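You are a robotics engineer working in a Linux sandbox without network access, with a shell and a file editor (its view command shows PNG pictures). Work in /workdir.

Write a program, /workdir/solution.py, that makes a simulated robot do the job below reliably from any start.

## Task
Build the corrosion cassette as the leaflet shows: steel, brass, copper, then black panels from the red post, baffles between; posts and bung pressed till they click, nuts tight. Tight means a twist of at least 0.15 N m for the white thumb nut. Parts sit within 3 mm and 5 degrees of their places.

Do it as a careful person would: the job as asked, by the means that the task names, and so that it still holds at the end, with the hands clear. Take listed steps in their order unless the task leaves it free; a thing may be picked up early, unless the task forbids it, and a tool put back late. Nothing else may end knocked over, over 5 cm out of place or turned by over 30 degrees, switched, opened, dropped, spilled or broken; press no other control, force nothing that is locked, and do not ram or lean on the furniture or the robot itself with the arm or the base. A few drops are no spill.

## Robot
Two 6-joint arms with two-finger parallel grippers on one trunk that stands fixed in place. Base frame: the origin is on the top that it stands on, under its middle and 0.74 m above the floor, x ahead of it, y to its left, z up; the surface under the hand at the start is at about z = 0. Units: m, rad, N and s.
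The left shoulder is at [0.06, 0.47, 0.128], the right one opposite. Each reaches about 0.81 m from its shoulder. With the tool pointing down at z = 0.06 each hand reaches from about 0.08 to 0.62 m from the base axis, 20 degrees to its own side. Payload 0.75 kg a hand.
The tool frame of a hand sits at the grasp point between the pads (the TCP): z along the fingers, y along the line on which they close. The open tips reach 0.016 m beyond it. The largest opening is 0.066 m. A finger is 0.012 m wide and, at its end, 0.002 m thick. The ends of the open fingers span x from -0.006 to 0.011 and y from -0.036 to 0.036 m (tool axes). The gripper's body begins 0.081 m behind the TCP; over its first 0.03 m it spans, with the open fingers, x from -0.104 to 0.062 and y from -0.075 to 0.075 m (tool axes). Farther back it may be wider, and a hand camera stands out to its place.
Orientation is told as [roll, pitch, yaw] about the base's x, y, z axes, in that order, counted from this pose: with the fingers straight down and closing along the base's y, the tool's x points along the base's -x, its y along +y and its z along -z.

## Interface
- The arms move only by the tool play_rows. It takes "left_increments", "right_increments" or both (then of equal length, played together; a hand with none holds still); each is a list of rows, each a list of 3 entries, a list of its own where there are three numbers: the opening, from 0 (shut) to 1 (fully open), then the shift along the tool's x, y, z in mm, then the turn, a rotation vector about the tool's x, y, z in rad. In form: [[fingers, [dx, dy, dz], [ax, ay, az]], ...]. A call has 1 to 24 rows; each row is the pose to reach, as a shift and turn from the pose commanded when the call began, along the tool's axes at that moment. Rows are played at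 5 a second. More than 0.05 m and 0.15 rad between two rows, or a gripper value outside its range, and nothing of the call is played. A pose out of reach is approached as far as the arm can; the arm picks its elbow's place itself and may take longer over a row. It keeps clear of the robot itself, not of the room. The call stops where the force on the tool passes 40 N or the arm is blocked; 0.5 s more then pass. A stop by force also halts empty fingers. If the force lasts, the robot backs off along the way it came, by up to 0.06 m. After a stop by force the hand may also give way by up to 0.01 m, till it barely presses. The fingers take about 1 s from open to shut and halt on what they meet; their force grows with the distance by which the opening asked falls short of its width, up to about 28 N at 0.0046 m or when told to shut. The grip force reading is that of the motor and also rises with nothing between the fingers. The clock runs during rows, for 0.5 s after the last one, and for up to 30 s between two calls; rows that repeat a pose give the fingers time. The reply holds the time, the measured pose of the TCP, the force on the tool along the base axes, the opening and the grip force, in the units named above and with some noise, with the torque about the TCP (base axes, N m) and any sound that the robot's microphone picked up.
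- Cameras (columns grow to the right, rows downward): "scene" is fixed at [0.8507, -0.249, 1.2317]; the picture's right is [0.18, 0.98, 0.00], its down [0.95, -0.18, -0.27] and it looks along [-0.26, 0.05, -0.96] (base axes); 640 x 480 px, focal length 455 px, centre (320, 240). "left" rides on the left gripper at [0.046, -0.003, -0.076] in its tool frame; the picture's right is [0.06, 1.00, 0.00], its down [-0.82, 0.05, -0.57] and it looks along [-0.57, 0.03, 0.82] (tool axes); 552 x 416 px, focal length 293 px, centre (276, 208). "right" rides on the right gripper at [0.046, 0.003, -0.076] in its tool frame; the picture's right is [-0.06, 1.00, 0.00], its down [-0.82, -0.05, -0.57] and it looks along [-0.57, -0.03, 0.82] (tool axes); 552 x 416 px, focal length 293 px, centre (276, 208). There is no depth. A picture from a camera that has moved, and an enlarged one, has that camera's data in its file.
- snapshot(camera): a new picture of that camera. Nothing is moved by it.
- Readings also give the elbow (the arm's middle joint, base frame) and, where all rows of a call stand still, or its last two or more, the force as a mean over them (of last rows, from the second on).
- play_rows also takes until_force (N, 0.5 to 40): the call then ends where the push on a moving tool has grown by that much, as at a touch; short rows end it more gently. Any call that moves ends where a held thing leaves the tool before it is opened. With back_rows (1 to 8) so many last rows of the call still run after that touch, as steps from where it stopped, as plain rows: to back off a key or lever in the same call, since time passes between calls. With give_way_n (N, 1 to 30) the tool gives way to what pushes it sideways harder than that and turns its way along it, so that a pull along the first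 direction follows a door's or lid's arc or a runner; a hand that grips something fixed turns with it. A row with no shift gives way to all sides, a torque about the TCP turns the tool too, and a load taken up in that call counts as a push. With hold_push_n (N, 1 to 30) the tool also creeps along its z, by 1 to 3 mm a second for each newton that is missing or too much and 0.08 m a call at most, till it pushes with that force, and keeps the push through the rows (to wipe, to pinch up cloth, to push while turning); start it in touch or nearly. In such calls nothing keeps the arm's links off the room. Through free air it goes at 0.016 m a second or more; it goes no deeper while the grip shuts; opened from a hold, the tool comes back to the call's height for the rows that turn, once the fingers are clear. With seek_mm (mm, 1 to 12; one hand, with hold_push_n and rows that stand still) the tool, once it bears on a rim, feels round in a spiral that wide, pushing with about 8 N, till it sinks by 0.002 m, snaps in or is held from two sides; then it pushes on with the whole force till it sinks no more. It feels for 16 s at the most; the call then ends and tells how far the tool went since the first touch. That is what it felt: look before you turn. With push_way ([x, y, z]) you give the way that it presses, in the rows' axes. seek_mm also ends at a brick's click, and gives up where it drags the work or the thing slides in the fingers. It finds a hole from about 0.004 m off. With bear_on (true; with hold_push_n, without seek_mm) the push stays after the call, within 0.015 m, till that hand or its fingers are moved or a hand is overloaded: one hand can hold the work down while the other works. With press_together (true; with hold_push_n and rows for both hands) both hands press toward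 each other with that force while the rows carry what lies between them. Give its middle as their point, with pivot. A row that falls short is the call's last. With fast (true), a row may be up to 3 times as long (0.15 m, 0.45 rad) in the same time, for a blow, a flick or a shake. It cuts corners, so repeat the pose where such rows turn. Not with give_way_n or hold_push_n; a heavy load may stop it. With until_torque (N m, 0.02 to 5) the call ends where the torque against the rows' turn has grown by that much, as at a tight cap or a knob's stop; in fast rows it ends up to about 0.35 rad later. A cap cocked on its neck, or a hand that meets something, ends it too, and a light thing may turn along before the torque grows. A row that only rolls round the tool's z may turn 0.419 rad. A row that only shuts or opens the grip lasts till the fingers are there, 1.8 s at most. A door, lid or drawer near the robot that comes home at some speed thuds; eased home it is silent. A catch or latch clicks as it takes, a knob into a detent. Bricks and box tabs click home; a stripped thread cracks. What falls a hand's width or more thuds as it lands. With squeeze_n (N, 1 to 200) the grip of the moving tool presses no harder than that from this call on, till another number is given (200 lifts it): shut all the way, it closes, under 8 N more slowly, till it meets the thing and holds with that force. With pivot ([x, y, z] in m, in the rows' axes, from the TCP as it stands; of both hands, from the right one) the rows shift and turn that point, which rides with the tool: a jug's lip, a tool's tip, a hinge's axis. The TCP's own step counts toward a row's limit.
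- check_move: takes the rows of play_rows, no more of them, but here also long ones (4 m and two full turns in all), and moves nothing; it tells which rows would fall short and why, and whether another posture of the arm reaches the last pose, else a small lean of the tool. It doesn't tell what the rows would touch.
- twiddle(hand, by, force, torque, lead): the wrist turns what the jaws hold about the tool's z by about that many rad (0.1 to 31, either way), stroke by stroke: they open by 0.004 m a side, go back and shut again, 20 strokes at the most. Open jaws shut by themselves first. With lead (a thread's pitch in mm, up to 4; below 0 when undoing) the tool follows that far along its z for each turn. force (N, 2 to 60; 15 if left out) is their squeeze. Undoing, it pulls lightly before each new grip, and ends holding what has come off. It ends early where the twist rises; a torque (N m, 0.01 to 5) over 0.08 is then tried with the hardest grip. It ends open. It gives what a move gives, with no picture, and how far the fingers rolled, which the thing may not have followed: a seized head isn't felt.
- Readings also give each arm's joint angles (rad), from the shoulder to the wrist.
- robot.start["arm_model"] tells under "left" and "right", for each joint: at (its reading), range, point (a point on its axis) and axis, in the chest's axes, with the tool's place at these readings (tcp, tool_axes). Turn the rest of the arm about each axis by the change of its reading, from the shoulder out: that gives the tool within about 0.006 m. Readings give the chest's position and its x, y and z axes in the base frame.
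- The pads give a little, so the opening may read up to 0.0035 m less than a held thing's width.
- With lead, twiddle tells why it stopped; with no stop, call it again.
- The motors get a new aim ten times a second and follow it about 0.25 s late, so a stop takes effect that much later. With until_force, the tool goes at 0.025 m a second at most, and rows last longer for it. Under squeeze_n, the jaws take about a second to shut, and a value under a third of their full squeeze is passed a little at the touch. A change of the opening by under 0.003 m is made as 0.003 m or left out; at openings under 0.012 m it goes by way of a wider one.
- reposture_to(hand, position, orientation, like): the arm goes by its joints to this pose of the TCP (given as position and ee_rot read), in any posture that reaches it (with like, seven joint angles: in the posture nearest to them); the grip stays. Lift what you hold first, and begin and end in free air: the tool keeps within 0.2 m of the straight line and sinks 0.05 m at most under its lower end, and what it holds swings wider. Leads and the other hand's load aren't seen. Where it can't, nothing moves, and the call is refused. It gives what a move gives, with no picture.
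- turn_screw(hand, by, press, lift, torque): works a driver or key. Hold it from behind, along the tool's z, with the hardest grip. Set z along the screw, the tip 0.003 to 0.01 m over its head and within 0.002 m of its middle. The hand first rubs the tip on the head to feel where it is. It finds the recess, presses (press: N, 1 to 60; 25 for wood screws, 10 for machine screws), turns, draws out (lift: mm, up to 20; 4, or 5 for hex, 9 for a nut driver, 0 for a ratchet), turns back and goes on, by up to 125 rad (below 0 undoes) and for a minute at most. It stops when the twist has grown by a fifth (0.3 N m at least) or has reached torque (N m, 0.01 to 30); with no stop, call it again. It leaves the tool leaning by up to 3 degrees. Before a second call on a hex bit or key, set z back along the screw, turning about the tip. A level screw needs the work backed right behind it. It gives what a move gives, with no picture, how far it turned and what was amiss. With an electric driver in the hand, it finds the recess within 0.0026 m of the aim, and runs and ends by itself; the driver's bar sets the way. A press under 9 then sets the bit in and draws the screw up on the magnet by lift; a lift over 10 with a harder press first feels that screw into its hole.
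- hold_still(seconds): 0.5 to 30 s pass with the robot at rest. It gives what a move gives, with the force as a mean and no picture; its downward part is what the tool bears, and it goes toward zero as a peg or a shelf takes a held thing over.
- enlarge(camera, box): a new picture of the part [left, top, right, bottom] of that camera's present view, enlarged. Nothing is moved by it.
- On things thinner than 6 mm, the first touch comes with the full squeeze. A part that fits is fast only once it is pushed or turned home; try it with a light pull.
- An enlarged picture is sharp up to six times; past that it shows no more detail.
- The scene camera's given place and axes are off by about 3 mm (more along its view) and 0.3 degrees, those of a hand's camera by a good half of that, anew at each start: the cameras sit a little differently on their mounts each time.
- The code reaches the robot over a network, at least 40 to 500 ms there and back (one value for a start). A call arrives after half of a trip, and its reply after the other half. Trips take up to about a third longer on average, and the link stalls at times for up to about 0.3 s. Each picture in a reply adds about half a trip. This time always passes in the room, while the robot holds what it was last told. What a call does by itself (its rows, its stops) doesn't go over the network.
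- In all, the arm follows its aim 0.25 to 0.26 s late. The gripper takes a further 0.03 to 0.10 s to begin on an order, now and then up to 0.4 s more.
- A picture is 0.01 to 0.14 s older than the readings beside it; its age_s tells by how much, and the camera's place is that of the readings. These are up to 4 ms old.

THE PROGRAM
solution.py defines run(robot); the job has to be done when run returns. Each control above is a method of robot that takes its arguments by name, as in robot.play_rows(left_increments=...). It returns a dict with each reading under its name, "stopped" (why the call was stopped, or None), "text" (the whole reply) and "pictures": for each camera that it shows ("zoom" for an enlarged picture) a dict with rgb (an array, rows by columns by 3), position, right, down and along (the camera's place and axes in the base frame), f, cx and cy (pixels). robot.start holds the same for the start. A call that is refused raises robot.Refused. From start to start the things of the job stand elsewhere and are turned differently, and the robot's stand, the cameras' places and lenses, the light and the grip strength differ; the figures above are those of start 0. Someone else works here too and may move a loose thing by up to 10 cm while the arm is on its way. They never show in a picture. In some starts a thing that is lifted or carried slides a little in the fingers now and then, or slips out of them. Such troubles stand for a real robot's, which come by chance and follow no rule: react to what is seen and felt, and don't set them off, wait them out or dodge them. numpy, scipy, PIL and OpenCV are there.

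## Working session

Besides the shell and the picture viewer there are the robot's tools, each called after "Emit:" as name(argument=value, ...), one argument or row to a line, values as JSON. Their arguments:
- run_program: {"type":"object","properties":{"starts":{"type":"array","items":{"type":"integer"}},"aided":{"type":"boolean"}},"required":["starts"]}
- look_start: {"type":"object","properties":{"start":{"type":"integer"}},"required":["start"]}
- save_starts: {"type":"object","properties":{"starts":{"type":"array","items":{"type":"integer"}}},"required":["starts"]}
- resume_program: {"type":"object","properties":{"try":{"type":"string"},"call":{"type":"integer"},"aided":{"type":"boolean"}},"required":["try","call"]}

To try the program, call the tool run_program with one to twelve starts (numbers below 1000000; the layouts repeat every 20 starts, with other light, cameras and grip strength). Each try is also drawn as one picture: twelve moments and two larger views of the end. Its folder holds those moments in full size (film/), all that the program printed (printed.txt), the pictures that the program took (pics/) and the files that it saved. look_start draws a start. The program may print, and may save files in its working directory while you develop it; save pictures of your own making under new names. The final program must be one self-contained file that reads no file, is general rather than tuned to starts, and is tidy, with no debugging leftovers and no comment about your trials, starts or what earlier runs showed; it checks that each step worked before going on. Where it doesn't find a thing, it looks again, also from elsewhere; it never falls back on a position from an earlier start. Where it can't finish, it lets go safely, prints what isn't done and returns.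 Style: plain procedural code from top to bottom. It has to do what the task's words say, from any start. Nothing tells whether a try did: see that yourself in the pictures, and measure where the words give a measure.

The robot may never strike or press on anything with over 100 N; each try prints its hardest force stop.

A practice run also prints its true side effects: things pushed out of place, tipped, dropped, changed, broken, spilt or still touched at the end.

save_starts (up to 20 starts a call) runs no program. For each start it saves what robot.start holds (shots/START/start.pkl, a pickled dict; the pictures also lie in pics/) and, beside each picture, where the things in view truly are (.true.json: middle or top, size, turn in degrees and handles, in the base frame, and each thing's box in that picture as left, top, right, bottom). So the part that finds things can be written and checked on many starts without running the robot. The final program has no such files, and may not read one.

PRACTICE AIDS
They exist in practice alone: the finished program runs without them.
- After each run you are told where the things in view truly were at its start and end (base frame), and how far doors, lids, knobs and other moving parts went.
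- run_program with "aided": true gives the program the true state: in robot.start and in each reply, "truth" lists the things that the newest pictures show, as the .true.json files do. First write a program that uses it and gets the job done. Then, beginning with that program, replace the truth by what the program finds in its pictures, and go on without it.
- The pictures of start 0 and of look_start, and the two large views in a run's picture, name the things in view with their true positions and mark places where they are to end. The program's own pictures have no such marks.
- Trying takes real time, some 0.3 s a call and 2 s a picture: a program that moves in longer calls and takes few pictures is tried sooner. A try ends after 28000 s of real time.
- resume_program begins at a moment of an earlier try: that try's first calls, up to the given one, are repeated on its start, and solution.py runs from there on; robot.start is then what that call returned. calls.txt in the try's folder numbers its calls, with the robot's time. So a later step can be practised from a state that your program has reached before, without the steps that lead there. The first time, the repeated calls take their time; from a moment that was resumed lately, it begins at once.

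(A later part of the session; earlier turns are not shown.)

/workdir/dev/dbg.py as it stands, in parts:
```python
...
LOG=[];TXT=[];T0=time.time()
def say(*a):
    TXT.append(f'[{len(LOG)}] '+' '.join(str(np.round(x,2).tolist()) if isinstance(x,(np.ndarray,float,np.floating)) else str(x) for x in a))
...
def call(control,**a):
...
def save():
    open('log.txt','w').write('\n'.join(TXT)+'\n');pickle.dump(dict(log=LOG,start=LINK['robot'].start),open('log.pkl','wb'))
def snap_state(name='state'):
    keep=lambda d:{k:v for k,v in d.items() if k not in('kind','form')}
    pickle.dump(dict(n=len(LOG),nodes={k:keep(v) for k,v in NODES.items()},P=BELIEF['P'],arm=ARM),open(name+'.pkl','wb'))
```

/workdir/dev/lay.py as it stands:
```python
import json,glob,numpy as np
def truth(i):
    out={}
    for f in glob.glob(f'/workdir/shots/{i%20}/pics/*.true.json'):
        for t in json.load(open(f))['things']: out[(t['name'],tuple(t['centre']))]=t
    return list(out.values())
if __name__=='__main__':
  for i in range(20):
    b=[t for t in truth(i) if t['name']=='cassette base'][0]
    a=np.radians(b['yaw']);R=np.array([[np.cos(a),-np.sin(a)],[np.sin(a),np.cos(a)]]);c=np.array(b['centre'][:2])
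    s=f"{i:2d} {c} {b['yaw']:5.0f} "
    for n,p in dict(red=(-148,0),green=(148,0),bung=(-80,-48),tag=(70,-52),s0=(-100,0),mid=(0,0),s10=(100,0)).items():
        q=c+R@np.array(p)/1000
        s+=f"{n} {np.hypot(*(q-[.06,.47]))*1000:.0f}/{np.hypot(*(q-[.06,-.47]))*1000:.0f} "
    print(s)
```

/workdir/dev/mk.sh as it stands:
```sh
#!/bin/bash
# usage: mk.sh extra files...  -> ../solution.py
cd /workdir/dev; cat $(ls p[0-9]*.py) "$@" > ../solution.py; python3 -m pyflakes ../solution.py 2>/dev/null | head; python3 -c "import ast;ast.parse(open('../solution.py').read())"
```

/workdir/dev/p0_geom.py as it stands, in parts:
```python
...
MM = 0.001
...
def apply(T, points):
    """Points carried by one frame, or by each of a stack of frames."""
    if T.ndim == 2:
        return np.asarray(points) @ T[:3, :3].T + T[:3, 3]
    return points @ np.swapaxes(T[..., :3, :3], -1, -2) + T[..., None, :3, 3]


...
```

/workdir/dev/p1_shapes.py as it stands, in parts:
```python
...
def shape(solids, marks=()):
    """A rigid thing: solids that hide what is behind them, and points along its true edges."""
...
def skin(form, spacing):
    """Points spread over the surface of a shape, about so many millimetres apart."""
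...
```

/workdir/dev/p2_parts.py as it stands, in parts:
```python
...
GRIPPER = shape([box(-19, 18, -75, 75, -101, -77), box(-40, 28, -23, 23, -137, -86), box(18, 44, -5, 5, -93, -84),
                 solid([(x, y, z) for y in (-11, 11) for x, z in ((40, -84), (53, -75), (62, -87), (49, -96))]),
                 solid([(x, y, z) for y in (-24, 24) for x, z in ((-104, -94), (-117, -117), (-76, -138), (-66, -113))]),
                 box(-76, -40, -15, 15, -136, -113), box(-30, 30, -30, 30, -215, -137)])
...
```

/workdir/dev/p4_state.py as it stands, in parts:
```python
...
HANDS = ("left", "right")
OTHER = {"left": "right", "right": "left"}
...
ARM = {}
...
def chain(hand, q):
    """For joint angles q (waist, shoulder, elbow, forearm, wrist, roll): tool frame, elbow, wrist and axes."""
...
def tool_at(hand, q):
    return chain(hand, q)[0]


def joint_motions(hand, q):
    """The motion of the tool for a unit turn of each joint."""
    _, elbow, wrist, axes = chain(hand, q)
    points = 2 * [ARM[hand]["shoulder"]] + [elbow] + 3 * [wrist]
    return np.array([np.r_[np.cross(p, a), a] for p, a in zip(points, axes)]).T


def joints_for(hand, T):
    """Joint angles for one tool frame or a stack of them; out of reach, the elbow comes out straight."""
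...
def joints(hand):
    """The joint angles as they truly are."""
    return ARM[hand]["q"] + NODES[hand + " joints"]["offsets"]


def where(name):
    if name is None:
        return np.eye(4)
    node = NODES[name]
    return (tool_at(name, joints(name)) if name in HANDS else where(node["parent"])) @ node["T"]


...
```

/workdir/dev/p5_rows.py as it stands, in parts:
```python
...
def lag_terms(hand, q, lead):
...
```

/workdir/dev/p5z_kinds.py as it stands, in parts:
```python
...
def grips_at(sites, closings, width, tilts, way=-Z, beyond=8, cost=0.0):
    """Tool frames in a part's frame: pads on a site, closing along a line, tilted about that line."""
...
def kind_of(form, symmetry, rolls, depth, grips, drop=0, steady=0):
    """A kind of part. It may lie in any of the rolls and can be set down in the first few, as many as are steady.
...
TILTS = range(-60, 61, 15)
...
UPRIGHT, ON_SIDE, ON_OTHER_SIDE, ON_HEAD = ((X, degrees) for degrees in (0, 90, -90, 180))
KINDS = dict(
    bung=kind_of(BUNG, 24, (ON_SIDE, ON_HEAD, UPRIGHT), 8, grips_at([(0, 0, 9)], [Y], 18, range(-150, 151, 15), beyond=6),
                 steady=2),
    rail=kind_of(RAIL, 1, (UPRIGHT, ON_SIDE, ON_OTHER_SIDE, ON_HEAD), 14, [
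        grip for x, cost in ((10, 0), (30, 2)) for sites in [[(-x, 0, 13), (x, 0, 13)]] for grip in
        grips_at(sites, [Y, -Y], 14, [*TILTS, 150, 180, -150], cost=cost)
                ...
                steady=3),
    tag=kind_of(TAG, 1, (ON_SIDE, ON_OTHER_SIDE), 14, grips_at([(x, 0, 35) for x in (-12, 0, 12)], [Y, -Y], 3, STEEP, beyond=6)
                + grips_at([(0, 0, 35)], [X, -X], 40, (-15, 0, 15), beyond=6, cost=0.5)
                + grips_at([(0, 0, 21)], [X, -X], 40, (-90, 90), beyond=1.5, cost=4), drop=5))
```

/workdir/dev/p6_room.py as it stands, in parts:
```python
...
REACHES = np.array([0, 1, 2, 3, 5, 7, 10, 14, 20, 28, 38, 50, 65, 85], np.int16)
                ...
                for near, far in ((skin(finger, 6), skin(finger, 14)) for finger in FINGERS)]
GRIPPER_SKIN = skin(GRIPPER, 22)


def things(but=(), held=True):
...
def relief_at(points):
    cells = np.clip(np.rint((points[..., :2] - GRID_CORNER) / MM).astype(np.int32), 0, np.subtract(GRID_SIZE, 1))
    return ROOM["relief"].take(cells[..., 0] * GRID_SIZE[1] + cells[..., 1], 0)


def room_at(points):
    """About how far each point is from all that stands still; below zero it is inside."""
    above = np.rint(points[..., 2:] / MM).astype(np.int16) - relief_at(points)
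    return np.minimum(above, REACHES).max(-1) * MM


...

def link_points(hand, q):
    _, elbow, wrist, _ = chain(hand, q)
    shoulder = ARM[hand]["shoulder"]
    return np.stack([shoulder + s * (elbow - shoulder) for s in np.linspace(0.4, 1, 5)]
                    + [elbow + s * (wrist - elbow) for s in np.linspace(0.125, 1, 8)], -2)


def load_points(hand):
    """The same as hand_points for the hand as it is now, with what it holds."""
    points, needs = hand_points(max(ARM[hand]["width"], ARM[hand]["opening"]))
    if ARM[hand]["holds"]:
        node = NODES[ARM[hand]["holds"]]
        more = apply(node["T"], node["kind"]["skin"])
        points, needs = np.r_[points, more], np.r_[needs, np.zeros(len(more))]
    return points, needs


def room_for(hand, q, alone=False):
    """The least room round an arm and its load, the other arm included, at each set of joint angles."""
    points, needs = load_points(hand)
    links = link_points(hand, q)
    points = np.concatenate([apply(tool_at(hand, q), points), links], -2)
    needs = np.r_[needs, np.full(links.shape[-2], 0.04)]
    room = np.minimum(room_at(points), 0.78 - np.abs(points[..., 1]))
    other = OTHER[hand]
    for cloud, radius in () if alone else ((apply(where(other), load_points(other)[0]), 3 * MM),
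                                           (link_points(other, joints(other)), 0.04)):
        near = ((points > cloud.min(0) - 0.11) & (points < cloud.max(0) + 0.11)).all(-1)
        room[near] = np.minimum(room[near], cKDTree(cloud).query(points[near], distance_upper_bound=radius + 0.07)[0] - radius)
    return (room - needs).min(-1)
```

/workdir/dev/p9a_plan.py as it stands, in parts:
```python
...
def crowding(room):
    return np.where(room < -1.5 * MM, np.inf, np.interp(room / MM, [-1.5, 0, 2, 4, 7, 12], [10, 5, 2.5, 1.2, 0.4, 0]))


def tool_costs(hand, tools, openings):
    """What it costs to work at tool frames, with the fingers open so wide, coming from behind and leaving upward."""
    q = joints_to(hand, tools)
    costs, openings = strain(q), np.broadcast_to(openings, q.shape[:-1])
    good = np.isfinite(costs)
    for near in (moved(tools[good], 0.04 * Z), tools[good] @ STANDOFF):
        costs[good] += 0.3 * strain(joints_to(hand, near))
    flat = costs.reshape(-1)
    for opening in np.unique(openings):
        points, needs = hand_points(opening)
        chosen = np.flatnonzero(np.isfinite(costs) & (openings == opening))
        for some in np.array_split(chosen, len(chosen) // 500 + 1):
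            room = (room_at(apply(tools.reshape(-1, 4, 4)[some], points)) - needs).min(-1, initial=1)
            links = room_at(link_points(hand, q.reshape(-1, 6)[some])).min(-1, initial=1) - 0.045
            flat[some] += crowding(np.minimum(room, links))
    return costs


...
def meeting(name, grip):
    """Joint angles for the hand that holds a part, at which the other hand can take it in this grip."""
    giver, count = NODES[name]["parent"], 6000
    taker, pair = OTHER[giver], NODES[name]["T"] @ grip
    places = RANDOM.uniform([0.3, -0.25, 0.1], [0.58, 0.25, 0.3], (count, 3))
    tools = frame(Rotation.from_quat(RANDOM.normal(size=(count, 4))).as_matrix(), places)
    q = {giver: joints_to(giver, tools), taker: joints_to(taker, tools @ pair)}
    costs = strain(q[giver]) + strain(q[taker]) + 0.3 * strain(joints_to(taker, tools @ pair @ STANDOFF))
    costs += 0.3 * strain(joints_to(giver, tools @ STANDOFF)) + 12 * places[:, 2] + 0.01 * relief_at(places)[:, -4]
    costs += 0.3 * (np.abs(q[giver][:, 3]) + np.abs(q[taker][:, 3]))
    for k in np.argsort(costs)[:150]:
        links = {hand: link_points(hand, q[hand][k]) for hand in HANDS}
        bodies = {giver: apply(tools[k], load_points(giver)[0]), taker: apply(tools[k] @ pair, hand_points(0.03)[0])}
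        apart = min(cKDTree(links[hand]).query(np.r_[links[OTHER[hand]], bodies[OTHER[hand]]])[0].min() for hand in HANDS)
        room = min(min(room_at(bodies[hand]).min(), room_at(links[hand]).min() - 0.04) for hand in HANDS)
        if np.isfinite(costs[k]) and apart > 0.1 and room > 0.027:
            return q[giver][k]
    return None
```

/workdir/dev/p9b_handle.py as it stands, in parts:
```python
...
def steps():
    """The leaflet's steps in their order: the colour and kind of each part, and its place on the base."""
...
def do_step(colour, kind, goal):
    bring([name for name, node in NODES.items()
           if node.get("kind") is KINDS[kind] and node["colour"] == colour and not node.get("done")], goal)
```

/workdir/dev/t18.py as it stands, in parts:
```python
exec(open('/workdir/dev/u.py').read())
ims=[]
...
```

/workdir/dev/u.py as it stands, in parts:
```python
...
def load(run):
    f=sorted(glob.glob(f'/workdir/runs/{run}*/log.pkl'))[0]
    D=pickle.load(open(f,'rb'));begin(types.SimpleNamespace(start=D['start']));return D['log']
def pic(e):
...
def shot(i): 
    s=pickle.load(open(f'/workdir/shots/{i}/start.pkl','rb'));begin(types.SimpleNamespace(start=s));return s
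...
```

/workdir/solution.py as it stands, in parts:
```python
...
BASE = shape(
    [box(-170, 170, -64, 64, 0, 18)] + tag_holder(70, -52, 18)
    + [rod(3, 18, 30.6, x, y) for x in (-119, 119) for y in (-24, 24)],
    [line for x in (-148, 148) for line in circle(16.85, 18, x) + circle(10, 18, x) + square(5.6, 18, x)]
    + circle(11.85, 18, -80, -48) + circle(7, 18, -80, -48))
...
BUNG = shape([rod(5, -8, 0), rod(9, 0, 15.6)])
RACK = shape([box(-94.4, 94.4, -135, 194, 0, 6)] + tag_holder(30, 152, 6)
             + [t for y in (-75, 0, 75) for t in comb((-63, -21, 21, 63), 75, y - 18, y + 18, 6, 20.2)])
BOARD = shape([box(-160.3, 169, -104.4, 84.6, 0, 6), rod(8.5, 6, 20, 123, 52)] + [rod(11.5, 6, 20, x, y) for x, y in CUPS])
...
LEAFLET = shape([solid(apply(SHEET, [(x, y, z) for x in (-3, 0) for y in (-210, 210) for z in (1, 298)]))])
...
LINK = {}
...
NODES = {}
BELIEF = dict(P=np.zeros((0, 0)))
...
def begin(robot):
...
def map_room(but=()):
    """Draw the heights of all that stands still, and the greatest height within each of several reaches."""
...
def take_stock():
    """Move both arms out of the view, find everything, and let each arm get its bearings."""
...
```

View /workdir/pics/a.png

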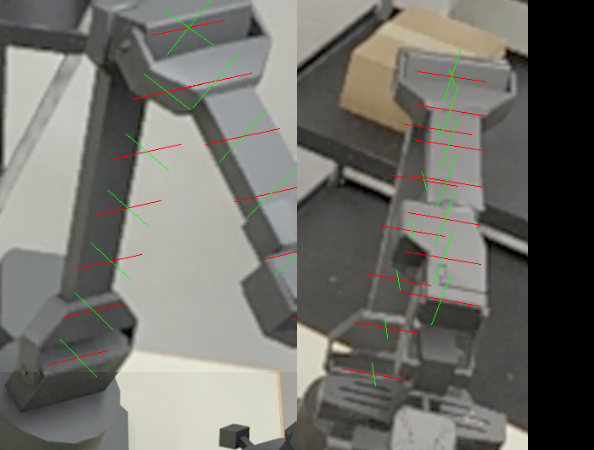

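```bash
cd /workdir/dev; python3 - <<'E'
import re
s=open('p6_room.py').read()
old=s[s.index('def link_points'):s.index('def load_points')]
new='''def link_points(hand, q):
    """The middles of balls, of the sizes in GIRTHS, that cover an arm's links."""
    _, elbow, wrist, axes = chain(hand, q)
    shoulder = ARM[hand]["shoulder"]
    return np.stack([shoulder + s * (elbow - shoulder) for s in np.linspace(0.4, 1, 5)]
                    + [elbow + side * 0.027 * axes[2] for side in (-1, 1)]
                    + [elbow + s * (wrist - elbow) for s in np.linspace(0.125, 1, 8)], -2)


def link_room(links):
    above = (links[..., 2:] / MM - relief_at(links)).clip(0, REACHES[-1])
    return (np.hypot(above, 0.87 * REACHES).min(-1) * MM - GIRTHS).min(-1, initial=1)


'''
s=s.replace(old,new)
s=s.replace('GRIPPER_SKIN = skin(GRIPPER, 22)\n','GRIPPER_SKIN = skin(GRIPPER, 22)\nGIRTHS = np.r_[np.full(11, 0.032), np.full(4, 0.04)]\n')
old=s[s.index('def room_for'):]
new='''def room_for(hand, q, alone=False):
    """The least room round an arm and its load, the other arm included, at each set of joint angles."""
    points, needs = load_points(hand)
    links, other = link_points(hand, q), OTHER[hand]
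    points = apply(tool_at(hand, q), points)
    room = np.concatenate([np.minimum(room_at(points), 0.78 - np.abs(points[..., 1])), np.ones(links.shape[:-1])], -1)
    points = np.concatenate([points, links], -2)
    for cloud, radius in () if alone else ((apply(where(other), load_points(other)[0]), 3 * MM),
                                           (link_points(other, joints(other)), 0.04)):
        near = ((points > cloud.min(0) - 0.11) & (points < cloud.max(0) + 0.11)).all(-1)
        room[near] = np.minimum(room[near], cKDTree(cloud).query(points[near], distance_upper_bound=radius + 0.07)[0] - radius)
    return np.minimum((room - np.r_[needs, GIRTHS]).min(-1), link_room(links))
'''
s=s.replace(old,new);open('p6_room.py','w').write(s)
s=open('p9a_plan.py').read()
s=s.replace('''            links = room_at(link_points(hand, q.reshape(-1, 6)[some])).min(-1, initial=1) - 0.045
            flat[some] += crowding(np.minimum(room, links))
''','''            flat[some] += crowding(room) + crowding(0.7 * link_room(link_points(hand, q.reshape(-1, 6)[some])))
''')
s=s.replace("room_at(links[hand]).min() - 0.04)","link_room(links[hand]))")
open('p9a_plan.py','w').write(s)
E
(python3 sim.py 9,0,1,2,3 > s1.txt 2>&1 &  python3 sim.py 4,5,6,7,8 > s2.txt 2>&1; wait); cat s1.txt s2.txt
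```

```text
L9 bun[24]L15>0R30>60 rai[10]L15R48>45 rai[3]L45>45 pan[0]R15>15 pan[2]R30>30 pan[2]R30>30 pan[3]R30>30 pan[3]R30>30 pan[4]R30>30 pan[4]R45>45 pan[7]R30L45>45 pan[7]R15L51>60 pan[7]R30L36>45 pan[7]R30L32>45 pos[6]L60R43>30 pos[0]L15>15 kee[5]L45>45 nut[6]L15>15R15>15 nut[1]L15>15 tag[9]R30L14>30  62 s
L0 bun[inf]!no way to handle the bung! rai[10]L15R23>45 rai[4]L30>30 pan[0]R30>30 pan[3]R15>15 pan[3]R30>30 pan[4]R30>30 pan[4]R30>30 pan[5]R30>30b.6 pan[7]R30L34>45 pan[7]R30L41>45 pan[7]R15L42R12L48>45 pan[7]R30L63>45 pan[7]R30L44>45 pos[6]L60R51>30 pos[0]L15>15 kee[5]L45>45 nut[5]L15>15R15>15 nut[1]L45>45 tag[inf]!no way to handle the tag!  46 s
L1 bun[16]L45>45R45>45 rai[8]L15R51>45 rai[7]L30R49>30 pan[0]R0>0 pan[3]R15>15 pan[3]R15>15 pan[3]R15>15 pan[3]R30>30 pan[4]R15>15 pan[8]R15>15b.6 pan[8]R15L36>60 pan[7]R15L32>60 pan[8]R15L63>60 pan[8]R15L45>60 pos[6]L60R62>30 pos[1]L45>45 kee[7]L30R21>45 nut[6]L15>15R15>15 nut[2]L45>45 tag[5]R30>30  56 s
L2 bun[inf]!no way to handle the bung! rai[7]L30R50>45 rai[7]L45>45b.6 pan[0]R0>0 pan[2]R0>0 pan[2]R0>0 pan[2]R0>0 pan[2]R0>0 pan[3]R15>15 pan[3]R15>15 pan[2]R30>30 pan[3]R30>30 pan[5]R30>30 pan[12]R15L28R50>45 pos[6]L60R51>30 pos[0]L30>30 kee[7]L30R21>45 nut[6]L30>30R15>15 nut[1]L45>45 tag[3]R30>30  44 s
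L3 bun[27]L45>45L45>45R45>45 rai[3]R30>30 rai[7]L30R67>45 pan[0]R0>0 pan[2]R0>0 pan[2]R0>0 pan[2]R0>0 pan[2]R0>0 pan[2]R15>15 pan[2]R0>0 pan[3]R0>0 pan[6]R0>0 pan[8]R15L41>60 pan[7]R15L37>60 pos[6]L60R46>30 pos[1]L45>45 kee[7]L30R32>45 nut[6]L30>30R15>15 nut[1]L45>45 tag[2]R15>15  56 s
L4 bun[20]L30>30R45>45 rai[10]L15>15b.5 rai[3]L30>30 pan[0]R30>30 pan[3]R30>30 pan[3]R30>30 pan[3]R30>30 pan[4]R30>30 pan[4]R60>60 pan[4]R45>45 pan[6]R30>30b.6 pan[4]R60>60 pan[6]R45>45 pan[7]R30L55>60 pos[6]L60R48>30 pos[0]L0>0 kee[3]L30>30 nut[6]L0>0R30>30 nut[1]L45>45 tag[6]R45L28>15  59 s
L5 bun[17]L30>30R45>45 rai[4]L15>15 rai[inf]!no way to handle the rail 1! pan[1]R30>30 pan[4]R30>30 pan[3]R45>45 pan[3]R60>60 pan[3]R60>60 pan[3]R60>60 pan[4]R60>60 pan[7]R30L36>45 pan[7]R30L44>45 pan[7]R30L7>45 pan[7]R30L45>60 pos[6]L60R79>30 pos[0]L0>0 kee[3]L30>30 nut[3]L60>60 nut[1]L0>0 tag[6]R45L55>15  44 s
L6 bun[18]L30>30R45>45 rai[4]L30>30 rai[3]L30>30 pan[0]R15>15 pan[3]R15>15 pan[2]R30>30 pan[3]R15>15 pan[4]R30>30 pan[3]R60>60 pan[5]R45>45 pan[7]R30L38>45 pan[7]R15L36>60 pan[7]R60L47>15 pan[7]R30L70>45 pos[5]L45>45 pos[0]L15>15 kee[3]L30>30 nut[2]L60>60 nut[1]L15>15 tag[6]R45>45  41 s
L7 bun[23]L30>30R45>45 rai[4]L30>30 rai[3]L30>30 pan[0]R15>15 pan[2]R15>15 pan[3]R15>15 pan[3]R30>30 pan[4]R45>45 pan[4]R60>60 pan[5]R45>45 pan[7]R30L45>45 pan[7]R15L33>60 pan[7]R30L44>45 pan[7]R30L28>45 pos[6]L60R67>30 pos[0]L0>0 kee[3]L30>30 nut[3]L60>60 nut[1]L15>15 tag[8]R45L55>30  41 s
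L8 bun[inf]!no way to handle the bung! rai[8]L15R58>45 rai[4]L45>45 pan[0]R30>30 pan[3]R30>30 pan[3]R30>30 pan[4]R30>30 pan[4]R30>30 pan[8]R30>30b.6 pan[11]R30L32>45 pan[8]R30L57>45 pan[7]R15L29R24L21>45 pan[7]R30L36>45 pan[7]R30L28>45 pos[6]L60R43>30 pos[0]L30>30 kee[7]L45>45 nut[6]L15>15R15>15 nut[1]L30>30 tag[inf]!no way to handle the tag!  46 s
```

```bash
cd /workdir/dev; python3 - <<'E'
s=open('p5z_kinds.py').read()
s=s.replace('''    bung=kind_of(BUNG, 24, (ON_SIDE, ON_HEAD, UPRIGHT), 8, grips_at([(0, 0, 9)], [Y], 18, range(-150, 151, 15), beyond=6),
                 steady=2),
''','''    bung=kind_of(BUNG, 24, (ON_SIDE, ON_HEAD, UPRIGHT), 8, grips_at([(0, 0, 9)], [Y], 18, range(-150, 151, 15), beyond=4)
                 + grips_at([(0, 0, 9)], [Y], 18, range(-150, 151, 15), beyond=2, cost=1.5)
                 + grips_at([(0, 0, 3.8)], [Z, -Z], 23.6, [0], X, 2.5, 3), steady=2),
''')
s=s.replace('''STEEP, beyond=6)
''','''STEEP, beyond=6)
                + grips_at([(x, 0, 38) for x in (-13, 0, 13)], [Y, -Y], 3, TILTS, beyond=2.5, cost=1.5)
''').replace("cost=4), drop=5))","cost=4), drop=7))")
open('p5z_kinds.py','w').write(s)
E
cat > e8.py <<'E'


def run(robot):
    try:
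        if STATE: restore(robot)
        else:
            begin(robot);take_stock();snap_state('s_stock')
        for k in TODO:
            say('STEP',k,steps()[k][:2],'t',LINK['reply']['time_s'])
            try: do_step(*steps()[k])
            except Trouble as e:
                say('TROUBLE',repr(e));print('trouble at',k,repr(e));break
            snap_state(f's{k}')
    except Exception: print(traceback.format_exc());say(traceback.format_exc())
    finally: say('time',time.time()-T0);save()
E
cat >> dbg.py <<'E'
def restore(robot):
    import base64,zlib
    S=pickle.loads(zlib.decompress(base64.b64decode(STATE)))
    LINK.update({'robot':robot,'first pictures':{k:dict(v,rgb=np.zeros(v['shape'],np.uint8)) for k,v in S['first'].items()},'reply':S['reply']})
    NODES.clear();NODES.update(S['nodes']);BELIEF['P']=S['P'];ARM.update(S['arm'])
    for n,v in NODES.items():
        w=n.split()
        if n in('base','rack','board','leaflet'): v['form']=dict(base=BASE,rack=RACK,board=BOARD,leaflet=LEAFLET)[n]
        elif 'colour' in v: v['kind']=KINDS[w[0]] if w[0] in KINDS else KINDS[w[-1]];v['form']=v['kind']['form']
    LOG.extend(dict(pics=None,name='old',n=k,fits=[]) for k in range(S['n']))
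    call('hold_still',seconds=0.5);map_room()
E
python3 - <<'E'
s=open('/workdir/dev/dbg.py').read()
s=s.replace("P=BELIEF['P'],arm=ARM),","P=BELIEF['P'],arm=ARM,reply={k:v for k,v in LINK['reply'].items() if k not in('pictures','truth')},first={k:dict({a:b for a,b in v.items() if a!='rgb'},shape=v['rgb'].shape) for k,v in LINK['first pictures'].items()}),")
s=s.replace("start=LINK['robot'].start)","start=LINK['robot'].start if not STATE else None)")
open('/workdir/dev/dbg.py','w').write(s)
s=open('/workdir/dev/u.py').read()
s=s.replace("begin(types.SimpleNamespace(start=D['start']));return","begin(types.SimpleNamespace(start=D['start'])) if D['start'] else shot(int(f.split('start')[-1].split('/')[0].split('_')[0])%20);return")
open('/workdir/dev/u.py','w').write(s)
E
cat > go.py <<'E'
# usage: go.py 'TODO expr' [run state] [extra files]  -> builds ../solution.py ; prints the call to resume from
import sys,glob,pickle,base64,zlib,os
a=sys.argv[1:];todo=a.pop(0);extra=[x for x in a if x.endswith('.py')] or ['e8.py'];a=[x for x in a if not x.endswith('.py')];st=None
if a:
    f=sorted(glob.glob(f'/workdir/runs/{a[0]}*/{a[1]}.pkl'))[0];b=open(f,'rb').read();st=base64.b64encode(zlib.compress(b)).decode()
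    print('resume try',f.split('/')[3],'call',pickle.loads(b)['n'])
open('/workdir/dev/_cfg.py','w').write(f'\nSTATE={st!r}\nTODO={todo}\n')
os.system('/workdir/dev/mk.sh _cfg.py dbg.py '+' '.join(extra))
E
python3 go.py '[1,2,3,4]'
```

```text
(no output)
```

Emit:
run_program(
  starts=[9],
)

```text
start 9: the program ran to its end; ended at 316 s after 179 calls; force stops 0; side effects: none; picture: runs/013_start9/film.png
truly, at the start (base frame, m): cassette base middle [0.483, -0.016, 0.016], turned 90.0 degrees; slotted rail middle [0.515, 0.232, 0.017], turned 180.0 degrees; slotted rail middle [0.515, 0.274, 0.017], turned 180.0 degrees; steel panel middle [0.55, -0.279, 0.036], turned 90.0 degrees; steel panel middle [0.625, -0.321, 0.036], turned 90.0 degrees; white baffle middle [0.475, -0.363, 0.036], turned 90.0 degrees; brass panel middle [0.625, -0.237, 0.036], turned 90.0 degrees; brass panel middle [0.475, -0.321, 0.036], turned 90.0 degrees; white baffle middle [0.55, -0.363, 0.036], turned 90.0 degrees; copper panel middle [0.625, -0.363, 0.036], turned 90.0 degrees; copper panel middle [0.55, -0.237, 0.036], turned 90.0 degrees; white baffle middle [0.475, -0.279, 0.036], turned 90.0 degrees; anodised panel middle [0.625, -0.279, 0.036], turned 90.0 degrees; anodised panel middle [0.55, -0.321, 0.036], turned 90.0 degrees; keeper bar middle [0.516, 0.32, 0.02], turned 180.0 degrees; purple lot tag middle [0.398, -0.27, 0.027], turned 90.0 degrees
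truly, at the end (base frame, m): cassette base middle [0.483, -0.016, 0.016], turned 90.0 degrees; slotted rail middle [0.459, -0.016, 0.029], turned 90.0 degrees; slotted rail middle [0.507, -0.016, 0.029], turned -90.0 degrees; steel panel middle [0.484, -0.116, 0.056], turned 90.0 degrees; steel panel middle [0.484, -0.095, 0.056], turned 90.0 degrees; white baffle middle [0.475, -0.363, 0.036], turned 90.0 degrees; brass panel middle [0.625, -0.237, 0.036], turned 90.0 degrees; brass panel middle [0.475, -0.321, 0.036], turned 90.0 degrees; white baffle middle [0.55, -0.363, 0.036], turned 90.0 degrees; copper panel middle [0.625, -0.363, 0.036], turned 90.0 degrees; copper panel middle [0.549, -0.237, 0.036], turned 90.0 degrees; white baffle middle [0.475, -0.279, 0.036], turned 90.0 degrees; anodised panel middle [0.625, -0.279, 0.036], turned 90.0 degrees; anodised panel middle [0.55, -0.321, 0.036], turned 90.0 degrees; keeper bar middle [0.516, 0.32, 0.02], turned 180.0 degrees; purple lot tag middle [0.398, -0.27, 0.027], turned 90.0 degrees
```

```bash
cd /workdir/runs/013_start9; ls; sed -n '/STEP 1/,$p' log.txt | cut -c1-170 | grep -v "fit .* \(rack\|board\)" | head -90; tail -3 calls.txt
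```

```text
calls.txt
film
film.png
log.pkl
log.txt
pics
printed.txt
s1.pkl
s2.pkl
s3.pkl
s4.pkl
s_stock.pkl
solution.py
[47] STEP 1 ('blue', 'rail') t 103.7
[47] PLAN rail 2 10.6 left
[50]   fit left base True 0.96 49 [-3.8, -0.2, 0.7] [-0.1, 1.2, -0.1]
[50]   fit left rail 2 True 0.97 350 [2.0, 4.0, 3.6] [0.7, -0.6, 0.1]
[53] shut left rail 2 14.0 13.4 32.5 [1.66, -0.03, 0.6]
[55]   fit left rail 2 True 0.97 350 [-0.5, 1.4, 1.1] [-2.2, 0.0, 0.3]
[55] PLAN rail 2 6.94 hand over
[57]   fit left rail 2 True 0.95 350 [0.2, -0.9, -0.3] [1.6, 0.3, -0.1]
[60]   fit right rail 2 True 0.93 350 [1.1, -0.4, 0.4] [-0.7, -0.1, -0.4]
[64] shut right rail 2 14.0 13.4 33.0 [-0.01, -0.74, -1.22]
[67]   fit right rail 2 True 0.94 350 [0.2, -0.0, -0.1] [-1.5, 0.2, -0.2]
[67] PLAN rail 2 3.36 insert
[70]   fit left base True 0.89 350 [1.8, 0.2, -0.8] [-0.1, -0.5, 0.0]
[70]   fit left rail 2 True 0.94 350 [1.1, 1.2, 0.6] [1.4, -0.3, 0.4]
[71]   fit right base True 0.88 225 [-0.0, -0.1, -0.9] [0.2, -0.0, -0.3]
[71]   fit right rail 2 True 0.96 350 [0.0, -0.1, 0.1] [-0.2, 0.2, -0.0]
[74]   fit left base True 0.88 350 [-0.1, -0.1, 0.1] [-0.1, 0.0, 0.1]
[74]   fit left rail 2 True 0.94 350 [0.2, -0.1, -0.1] [0.2, -0.1, 0.0]
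[75]   fit right base True 0.9 212 [0.1, -0.0, 0.0] [0.2, -0.0, 0.0]
[75]   fit right rail 2 True 0.95 350 [0.1, -0.1, 0.1] [-0.1, 0.1, 0.0]
[77] hover [0.34, 0.1, 16.96, -2.43, 1.49, 2.02] [0.21, 0.2, 0.22, 3.86, 2.24, 1.46]
[78] down 7.0 [0.51, -0.53, 12.42, -1.89, -6.74, -3.95] [5.4, 1.1, 8.7]
[79] down -1.5 [0.6, -0.52, 12.62, -0.17, -17.3, -3.08] [-11.1, -10.9, 15.7]
[80]   fit left base True 0.91 350 [0.3, 0.3, -0.0] [0.0, 0.0, -0.0]
[80]   fit left rail 2 True 0.9 350 [0.1, 0.6, -0.2] [0.4, 0.8, 0.1]
[81]   fit right base True 0.94 177 [-0.5, -0.0, -0.5] [0.6, -0.1, -0.1]
[81]   fit right rail 2 True 0.95 350 [0.0, -0.2, 0.4] [-0.6, 0.1, 0.1]
[81] seen [0.82, -0.06, 12.83, -1.51, -3.53, 0.23]
[84]   fit left base True 0.9 350 [0.2, 0.1, 0.1] [-0.1, 0.0, 0.0]
[84]   fit left rail 2 True 0.92 350 [-0.2, -0.2, -0.2] [0.1, 0.0, -0.1]
[85]   fit right base True 0.91 209 [0.5, 0.0, 0.1] [-0.1, -0.1, 0.0]
[85]   fit right rail 2 True 0.95 350 [0.0, -0.3, 0.3] [-0.2, 0.1, 0.1]
[86] hover [-0.37, -0.35, 16.33, -1.96, 1.95, -0.55] [0.19, 0.18, 0.2, 3.8, 2.01, 1.31]
[87] down 7.0 [-0.12, 0.09, 7.7, -4.08, 1.24, 1.1] [2.5, 0.7, 3.5]
[88] down -1.5 [0.4, 0.16, 0.9, -2.51, -2.56, 0.62] [-0.7, -1.9, 7.4]
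[89]   fit left base True 0.95 350 [0.1, 0.2, 0.2] [0.1, 0.0, -0.0]
[89]   fit left rail 2 True 0.91 350 [0.1, 0.4, -0.0] [0.8, 0.0, -0.0]
[90]   fit right base True 0.94 156 [0.3, 0.1, -0.2] [-0.3, 0.0, -0.1]
[90]   fit right rail 2 True 0.95 350 [-0.2, -0.5, -0.0] [-0.7, 0.1, 0.0]
[90] seen [0.39, 0.09, 0.81, -1.9, -0.44, 0.32]
[93]   fit left base True 0.93 350 [-0.1, -0.1, 0.5] [0.0, 0.1, -0.0]
[93]   fit left rail 2 True 0.92 350 [-0.9, -0.2, -1.3] [-0.4, 0.2, -0.2]
[94]   fit right base True 0.97 230 [-0.0, 0.3, -0.1] [-0.2, 0.1, -0.0]
[94]   fit right rail 2 True 0.93 350 [0.0, -0.1, -0.5] [-0.1, 0.1, 0.1]
[94] END rail 2 [0.39, 0.1, 0.73, -10.28, -2.54, -0.14]
[94] STEP 2 ('blue', 'rail') t 173.2
[94] PLAN rail 1 3.22 left
[96]   fit left base True 0.95 212 [0.4, 1.3, 0.8] [0.3, 0.0, -0.2]
[96]   fit left rail 1 True 0.93 350 [-0.0, 0.1, 0.5] [-0.2, -0.3, 0.1]
[99] shut left rail 1 14.0 13.4 33.2 [1.82, 0.93, -0.23]
[101]   fit left rail 1 True 0.93 350 [1.2, 0.7, 0.9] [-0.2, -0.6, 0.3]
[101] PLAN rail 1 1.2 insert
[106]   fit right base True 0.94 350 [0.5, -0.4, -0.0] [-0.3, 0.1, -0.2]
[106]   fit right rail 1 True 0.94 350 [-1.4, -0.8, -0.2] [-0.4, -0.1, -0.2]
[107]   fit left base True 0.97 350 [1.5, 0.6, -0.7] [0.1, -0.3, 0.0]
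[107]   fit left rail 1 True 0.92 350 [-0.3, -0.5, -0.2] [0.5, 0.1, 0.1]
[110]   fit right base True 0.92 350 [-0.2, -0.1, -0.0] [-0.2, 0.0, -0.0]
[110]   fit right rail 1 True 0.92 350 [-0.0, -0.4, -0.1] [-0.2, -0.1, -0.1]
[111]   fit left base True 0.97 350 [0.0, 0.2, 0.2] [0.0, -0.1, -0.1]
[111]   fit left rail 1 True 0.94 350 [-0.0, -0.4, 0.2] [0.1, 0.0, -0.1]
[115] hover [0.01, -0.02, 17.29, -1.52, 0.01, 0.57] [0.25, 0.24, 0.24, 5.17, 2.04, 1.71]
[116] down 7.0 [-0.14, -0.09, 6.39, 3.04, -2.01, 1.0] [1.1, -1.1, 3.8]
[117] down -1.5 [0.37, -0.02, -0.0, -0.24, -0.72, 0.74] [-6.5, 6.4, 4.0]
[118]   fit right base True 0.87 350 [-0.0, -0.3, -0.2] [-0.1, -0.1, -0.1]
[118]   fit right rail 1 True 0.9 350 [0.2, 0.1, 0.3] [-0.3, -0.1, -0.2]
[119]   fit left base True 0.99 201 [0.1, 0.1, -0.0] [-0.0, -0.2, 0.1]
[119]   fit left rail 1 True 0.93 350 [0.1, -0.3, -0.1] [0.3, 0.0, 0.1]
[119] seen [0.54, -0.05, 0.21, 0.45, -2.62, -1.12]
[122]   fit right base True 0.9 350 [-0.1, -0.1, -0.0] [-0.1, -0.0, -0.1]
[122]   fit right rail 1 True 0.93 350 [0.1, -0.1, 0.2] [-0.7, 0.0, 0.1]
[123]   fit left base True 0.91 350 [0.0, -0.0, 0.0] [-0.0, 0.0, 0.0]
[123]   fit left rail 1 True 0.96 350 [-0.2, -0.2, -0.1] [0.1, 0.1, 0.1]
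[123] END rail 1 [0.53, -0.15, -0.0, -6.7, -0.66, -0.79]
[123] STEP 3 ('steel', 'panel') t 220.7
[123] PLAN panel 6 0.13 right
[127]   fit right panel 6 True 1.0 104 [0.0, -0.4, -0.4] [-0.5, 0.1, 0.1]
[132] shut right panel 6 3.0 2.0 33.3 [1.44, -0.47, -1.03]
[134]   fit right panel 6 True 0.98 135 [1.1, 0.6, -0.5] [0.5, -0.3, 0.0]
[134] PLAN panel 6 0.04 insert
[140]   fit left base True 0.96 350 [1.5, -0.8, -1.3] [-0.1, -0.3, 0.2]
[140]   fit left panel 6 True 1.0 171 [-0.7, 0.3, 1.5] [0.2, 0.3, 0.2]
[141]   fit right base True 0.96 350 [0.2, -0.2, -0.6] [-0.3, 0.4, 0.1]
[141]   fit right panel 6 True 0.99 126 [0.5, 0.1, -0.5] [0.0, -0.1, -0.5]
[143]   fit left base True 0.95 350 [-0.3, -0.0, -0.1] [-0.1, -0.1, -0.1]
[143]   fit left panel 6 True 0.95 203 [-0.6, 0.4, -0.1] [-0.1, 0.6, 0.1]
[144]   fit right base True 0.95 350 [-0.8, 0.3, -0.5] [-0.1, 0.3, 0.0]
[144]   fit right panel 6 True 0.98 135 [-0.2, 0.1, -0.8] [-0.1, -0.1, -0.0]
[145] hover [-0.13, 0.06, 16.22, -0.46, 1.33, -1.89] [0.18, 0.2, 0.21, 2.08, 2.0, 1.71]
[146] down 7.0 [0.24, -0.4, 7.94, -1.11, -1.93, -2.98] [1.3, 2.4, 4.7]
[147] down -1.5 [0.6, -0.61, -0.16, 0.23, -2.32, -3.78] [2.1, 2.9, 6.9]
177 315.6 s play_rows
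178 315.7 s enlarge
179 316.1 s enlarge
```

View /workdir/runs/013_start9/film.png

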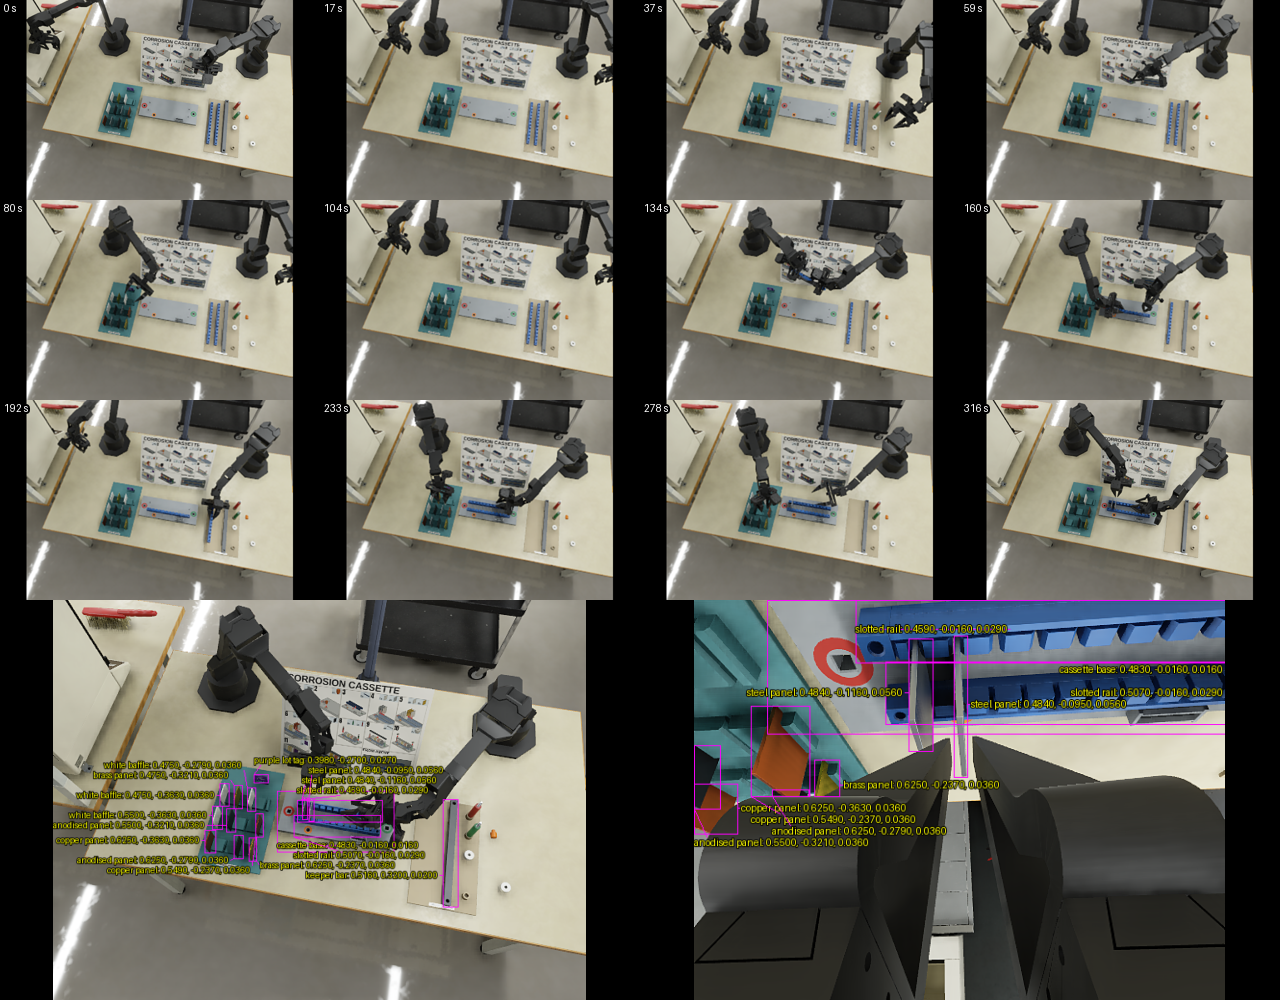

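```bash
cd /workdir/dev
cat > t19.py <<'E'
exec(open('/workdir/dev/u.py').read())
L=load('013');rows=[]
for e in L:
    if e['name']!='enlarge' and e['name']!='snapshot': continue
    for h in HANDS:
        a=e['arm'][h];q=a['q'];T=tool_at(h,q);r=e['last']
        F=np.array(r[h+'_wrist_force']);M=np.array(r[h+'_wrist_torque'])
        tau=joint_motions(h,q).T@np.r_[F,M+np.cross(T[:3,3],F)]
        d=joints_for(h,a['aim'])-q;sag=lag_terms(h,q,np.zeros(6))@a['lag']
        rows.append(np.r_[d-sag,tau])
R=np.unique(np.round(rows,4),axis=0)
for j in range(6):
    k=np.polyfit(R[:,j],R[:,6+j],1);print(j,k,np.std(R[:,6+j]-np.polyval(k,R[:,j])),np.ptp(R[:,j]),np.polyfit(R[:,6+j],R[:,j],1)[0]**-1)
print(L[79]['r']['text'])
E
python3 t19.py; python3 go.py 'range(5,14)' 013 s4
```

```text
0 [42.42 -0.04] 0.8479008615373178 0.0203 1413.48387892089
1 [-94.11   0.27] 1.350634693247436 0.0576 -220.34233628285264
2 [-243.35    0.04] 1.5884846589851789 0.030199999999999998 -475.8906856426517
3 [-13.54   0.05] 0.30318223759762347 0.0224 -270.10133969752786
4 [-76.03  -0.1 ] 1.740055260704682 0.026500000000000003 -2365.5343700684375
5 [-2.32 -0.  ] 0.06596351507805279 0.0249 -48.164037109804255
1.48 times; it has an f, cx and cy of its own
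resume try 013_start9 call 179
```

Emit:
resume_program(
  try="013_start9",
  call=179,
)

```text
start 9: the program ran to its end; ended at 849 s after 314 calls; force stops 0; side effects: none; picture: runs/014_start9/film.png
truly, at the start (base frame, m): cassette base middle [0.483, -0.016, 0.016], turned 90.0 degrees; slotted rail middle [0.515, 0.232, 0.017], turned 180.0 degrees; slotted rail middle [0.515, 0.274, 0.017], turned 180.0 degrees; steel panel middle [0.55, -0.279, 0.036], turned 90.0 degrees; steel panel middle [0.625, -0.321, 0.036], turned 90.0 degrees; white baffle middle [0.475, -0.363, 0.036], turned 90.0 degrees; brass panel middle [0.625, -0.237, 0.036], turned 90.0 degrees; brass panel middle [0.475, -0.321, 0.036], turned 90.0 degrees; white baffle middle [0.55, -0.363, 0.036], turned 90.0 degrees; copper panel middle [0.625, -0.363, 0.036], turned 90.0 degrees; copper panel middle [0.55, -0.237, 0.036], turned 90.0 degrees; white baffle middle [0.475, -0.279, 0.036], turned 90.0 degrees; anodised panel middle [0.625, -0.279, 0.036], turned 90.0 degrees; anodised panel middle [0.55, -0.321, 0.036], turned 90.0 degrees; keeper bar middle [0.516, 0.32, 0.02], turned 180.0 degrees; purple lot tag middle [0.398, -0.27, 0.027], turned 90.0 degrees
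truly, at the end (base frame, m): cassette base middle [0.483, -0.016, 0.016], turned 90.0 degrees; slotted rail middle [0.459, -0.016, 0.029], turned 90.0 degrees; slotted rail middle [0.507, -0.016, 0.029], turned -90.0 degrees; steel panel middle [0.484, -0.116, 0.056], turned 90.0 degrees; steel panel middle [0.484, -0.095, 0.056], turned 90.0 degrees; white baffle middle [0.482, 0.044, 0.056], turned 90.0 degrees; brass panel middle [0.484, -0.056, 0.056], turned 90.0 degrees; brass panel middle [0.483, -0.036, 0.056], turned 90.0 degrees; white baffle middle [0.483, -0.016, 0.056], turned 90.0 degrees; copper panel middle [0.483, 0.024, 0.056], turned -90.0 degrees; copper panel middle [0.483, 0.005, 0.056], turned 90.0 degrees; white baffle middle [0.483, -0.075, 0.056], turned 90.0 degrees; anodised panel middle [0.483, 0.084, 0.056], turned -90.0 degrees; anodised panel middle [0.483, 0.064, 0.056], turned -90.0 degrees; keeper bar middle [0.516, 0.32, 0.02], turned 180.0 degrees; purple lot tag middle [0.398, -0.27, 0.027], turned 90.0 degrees
```

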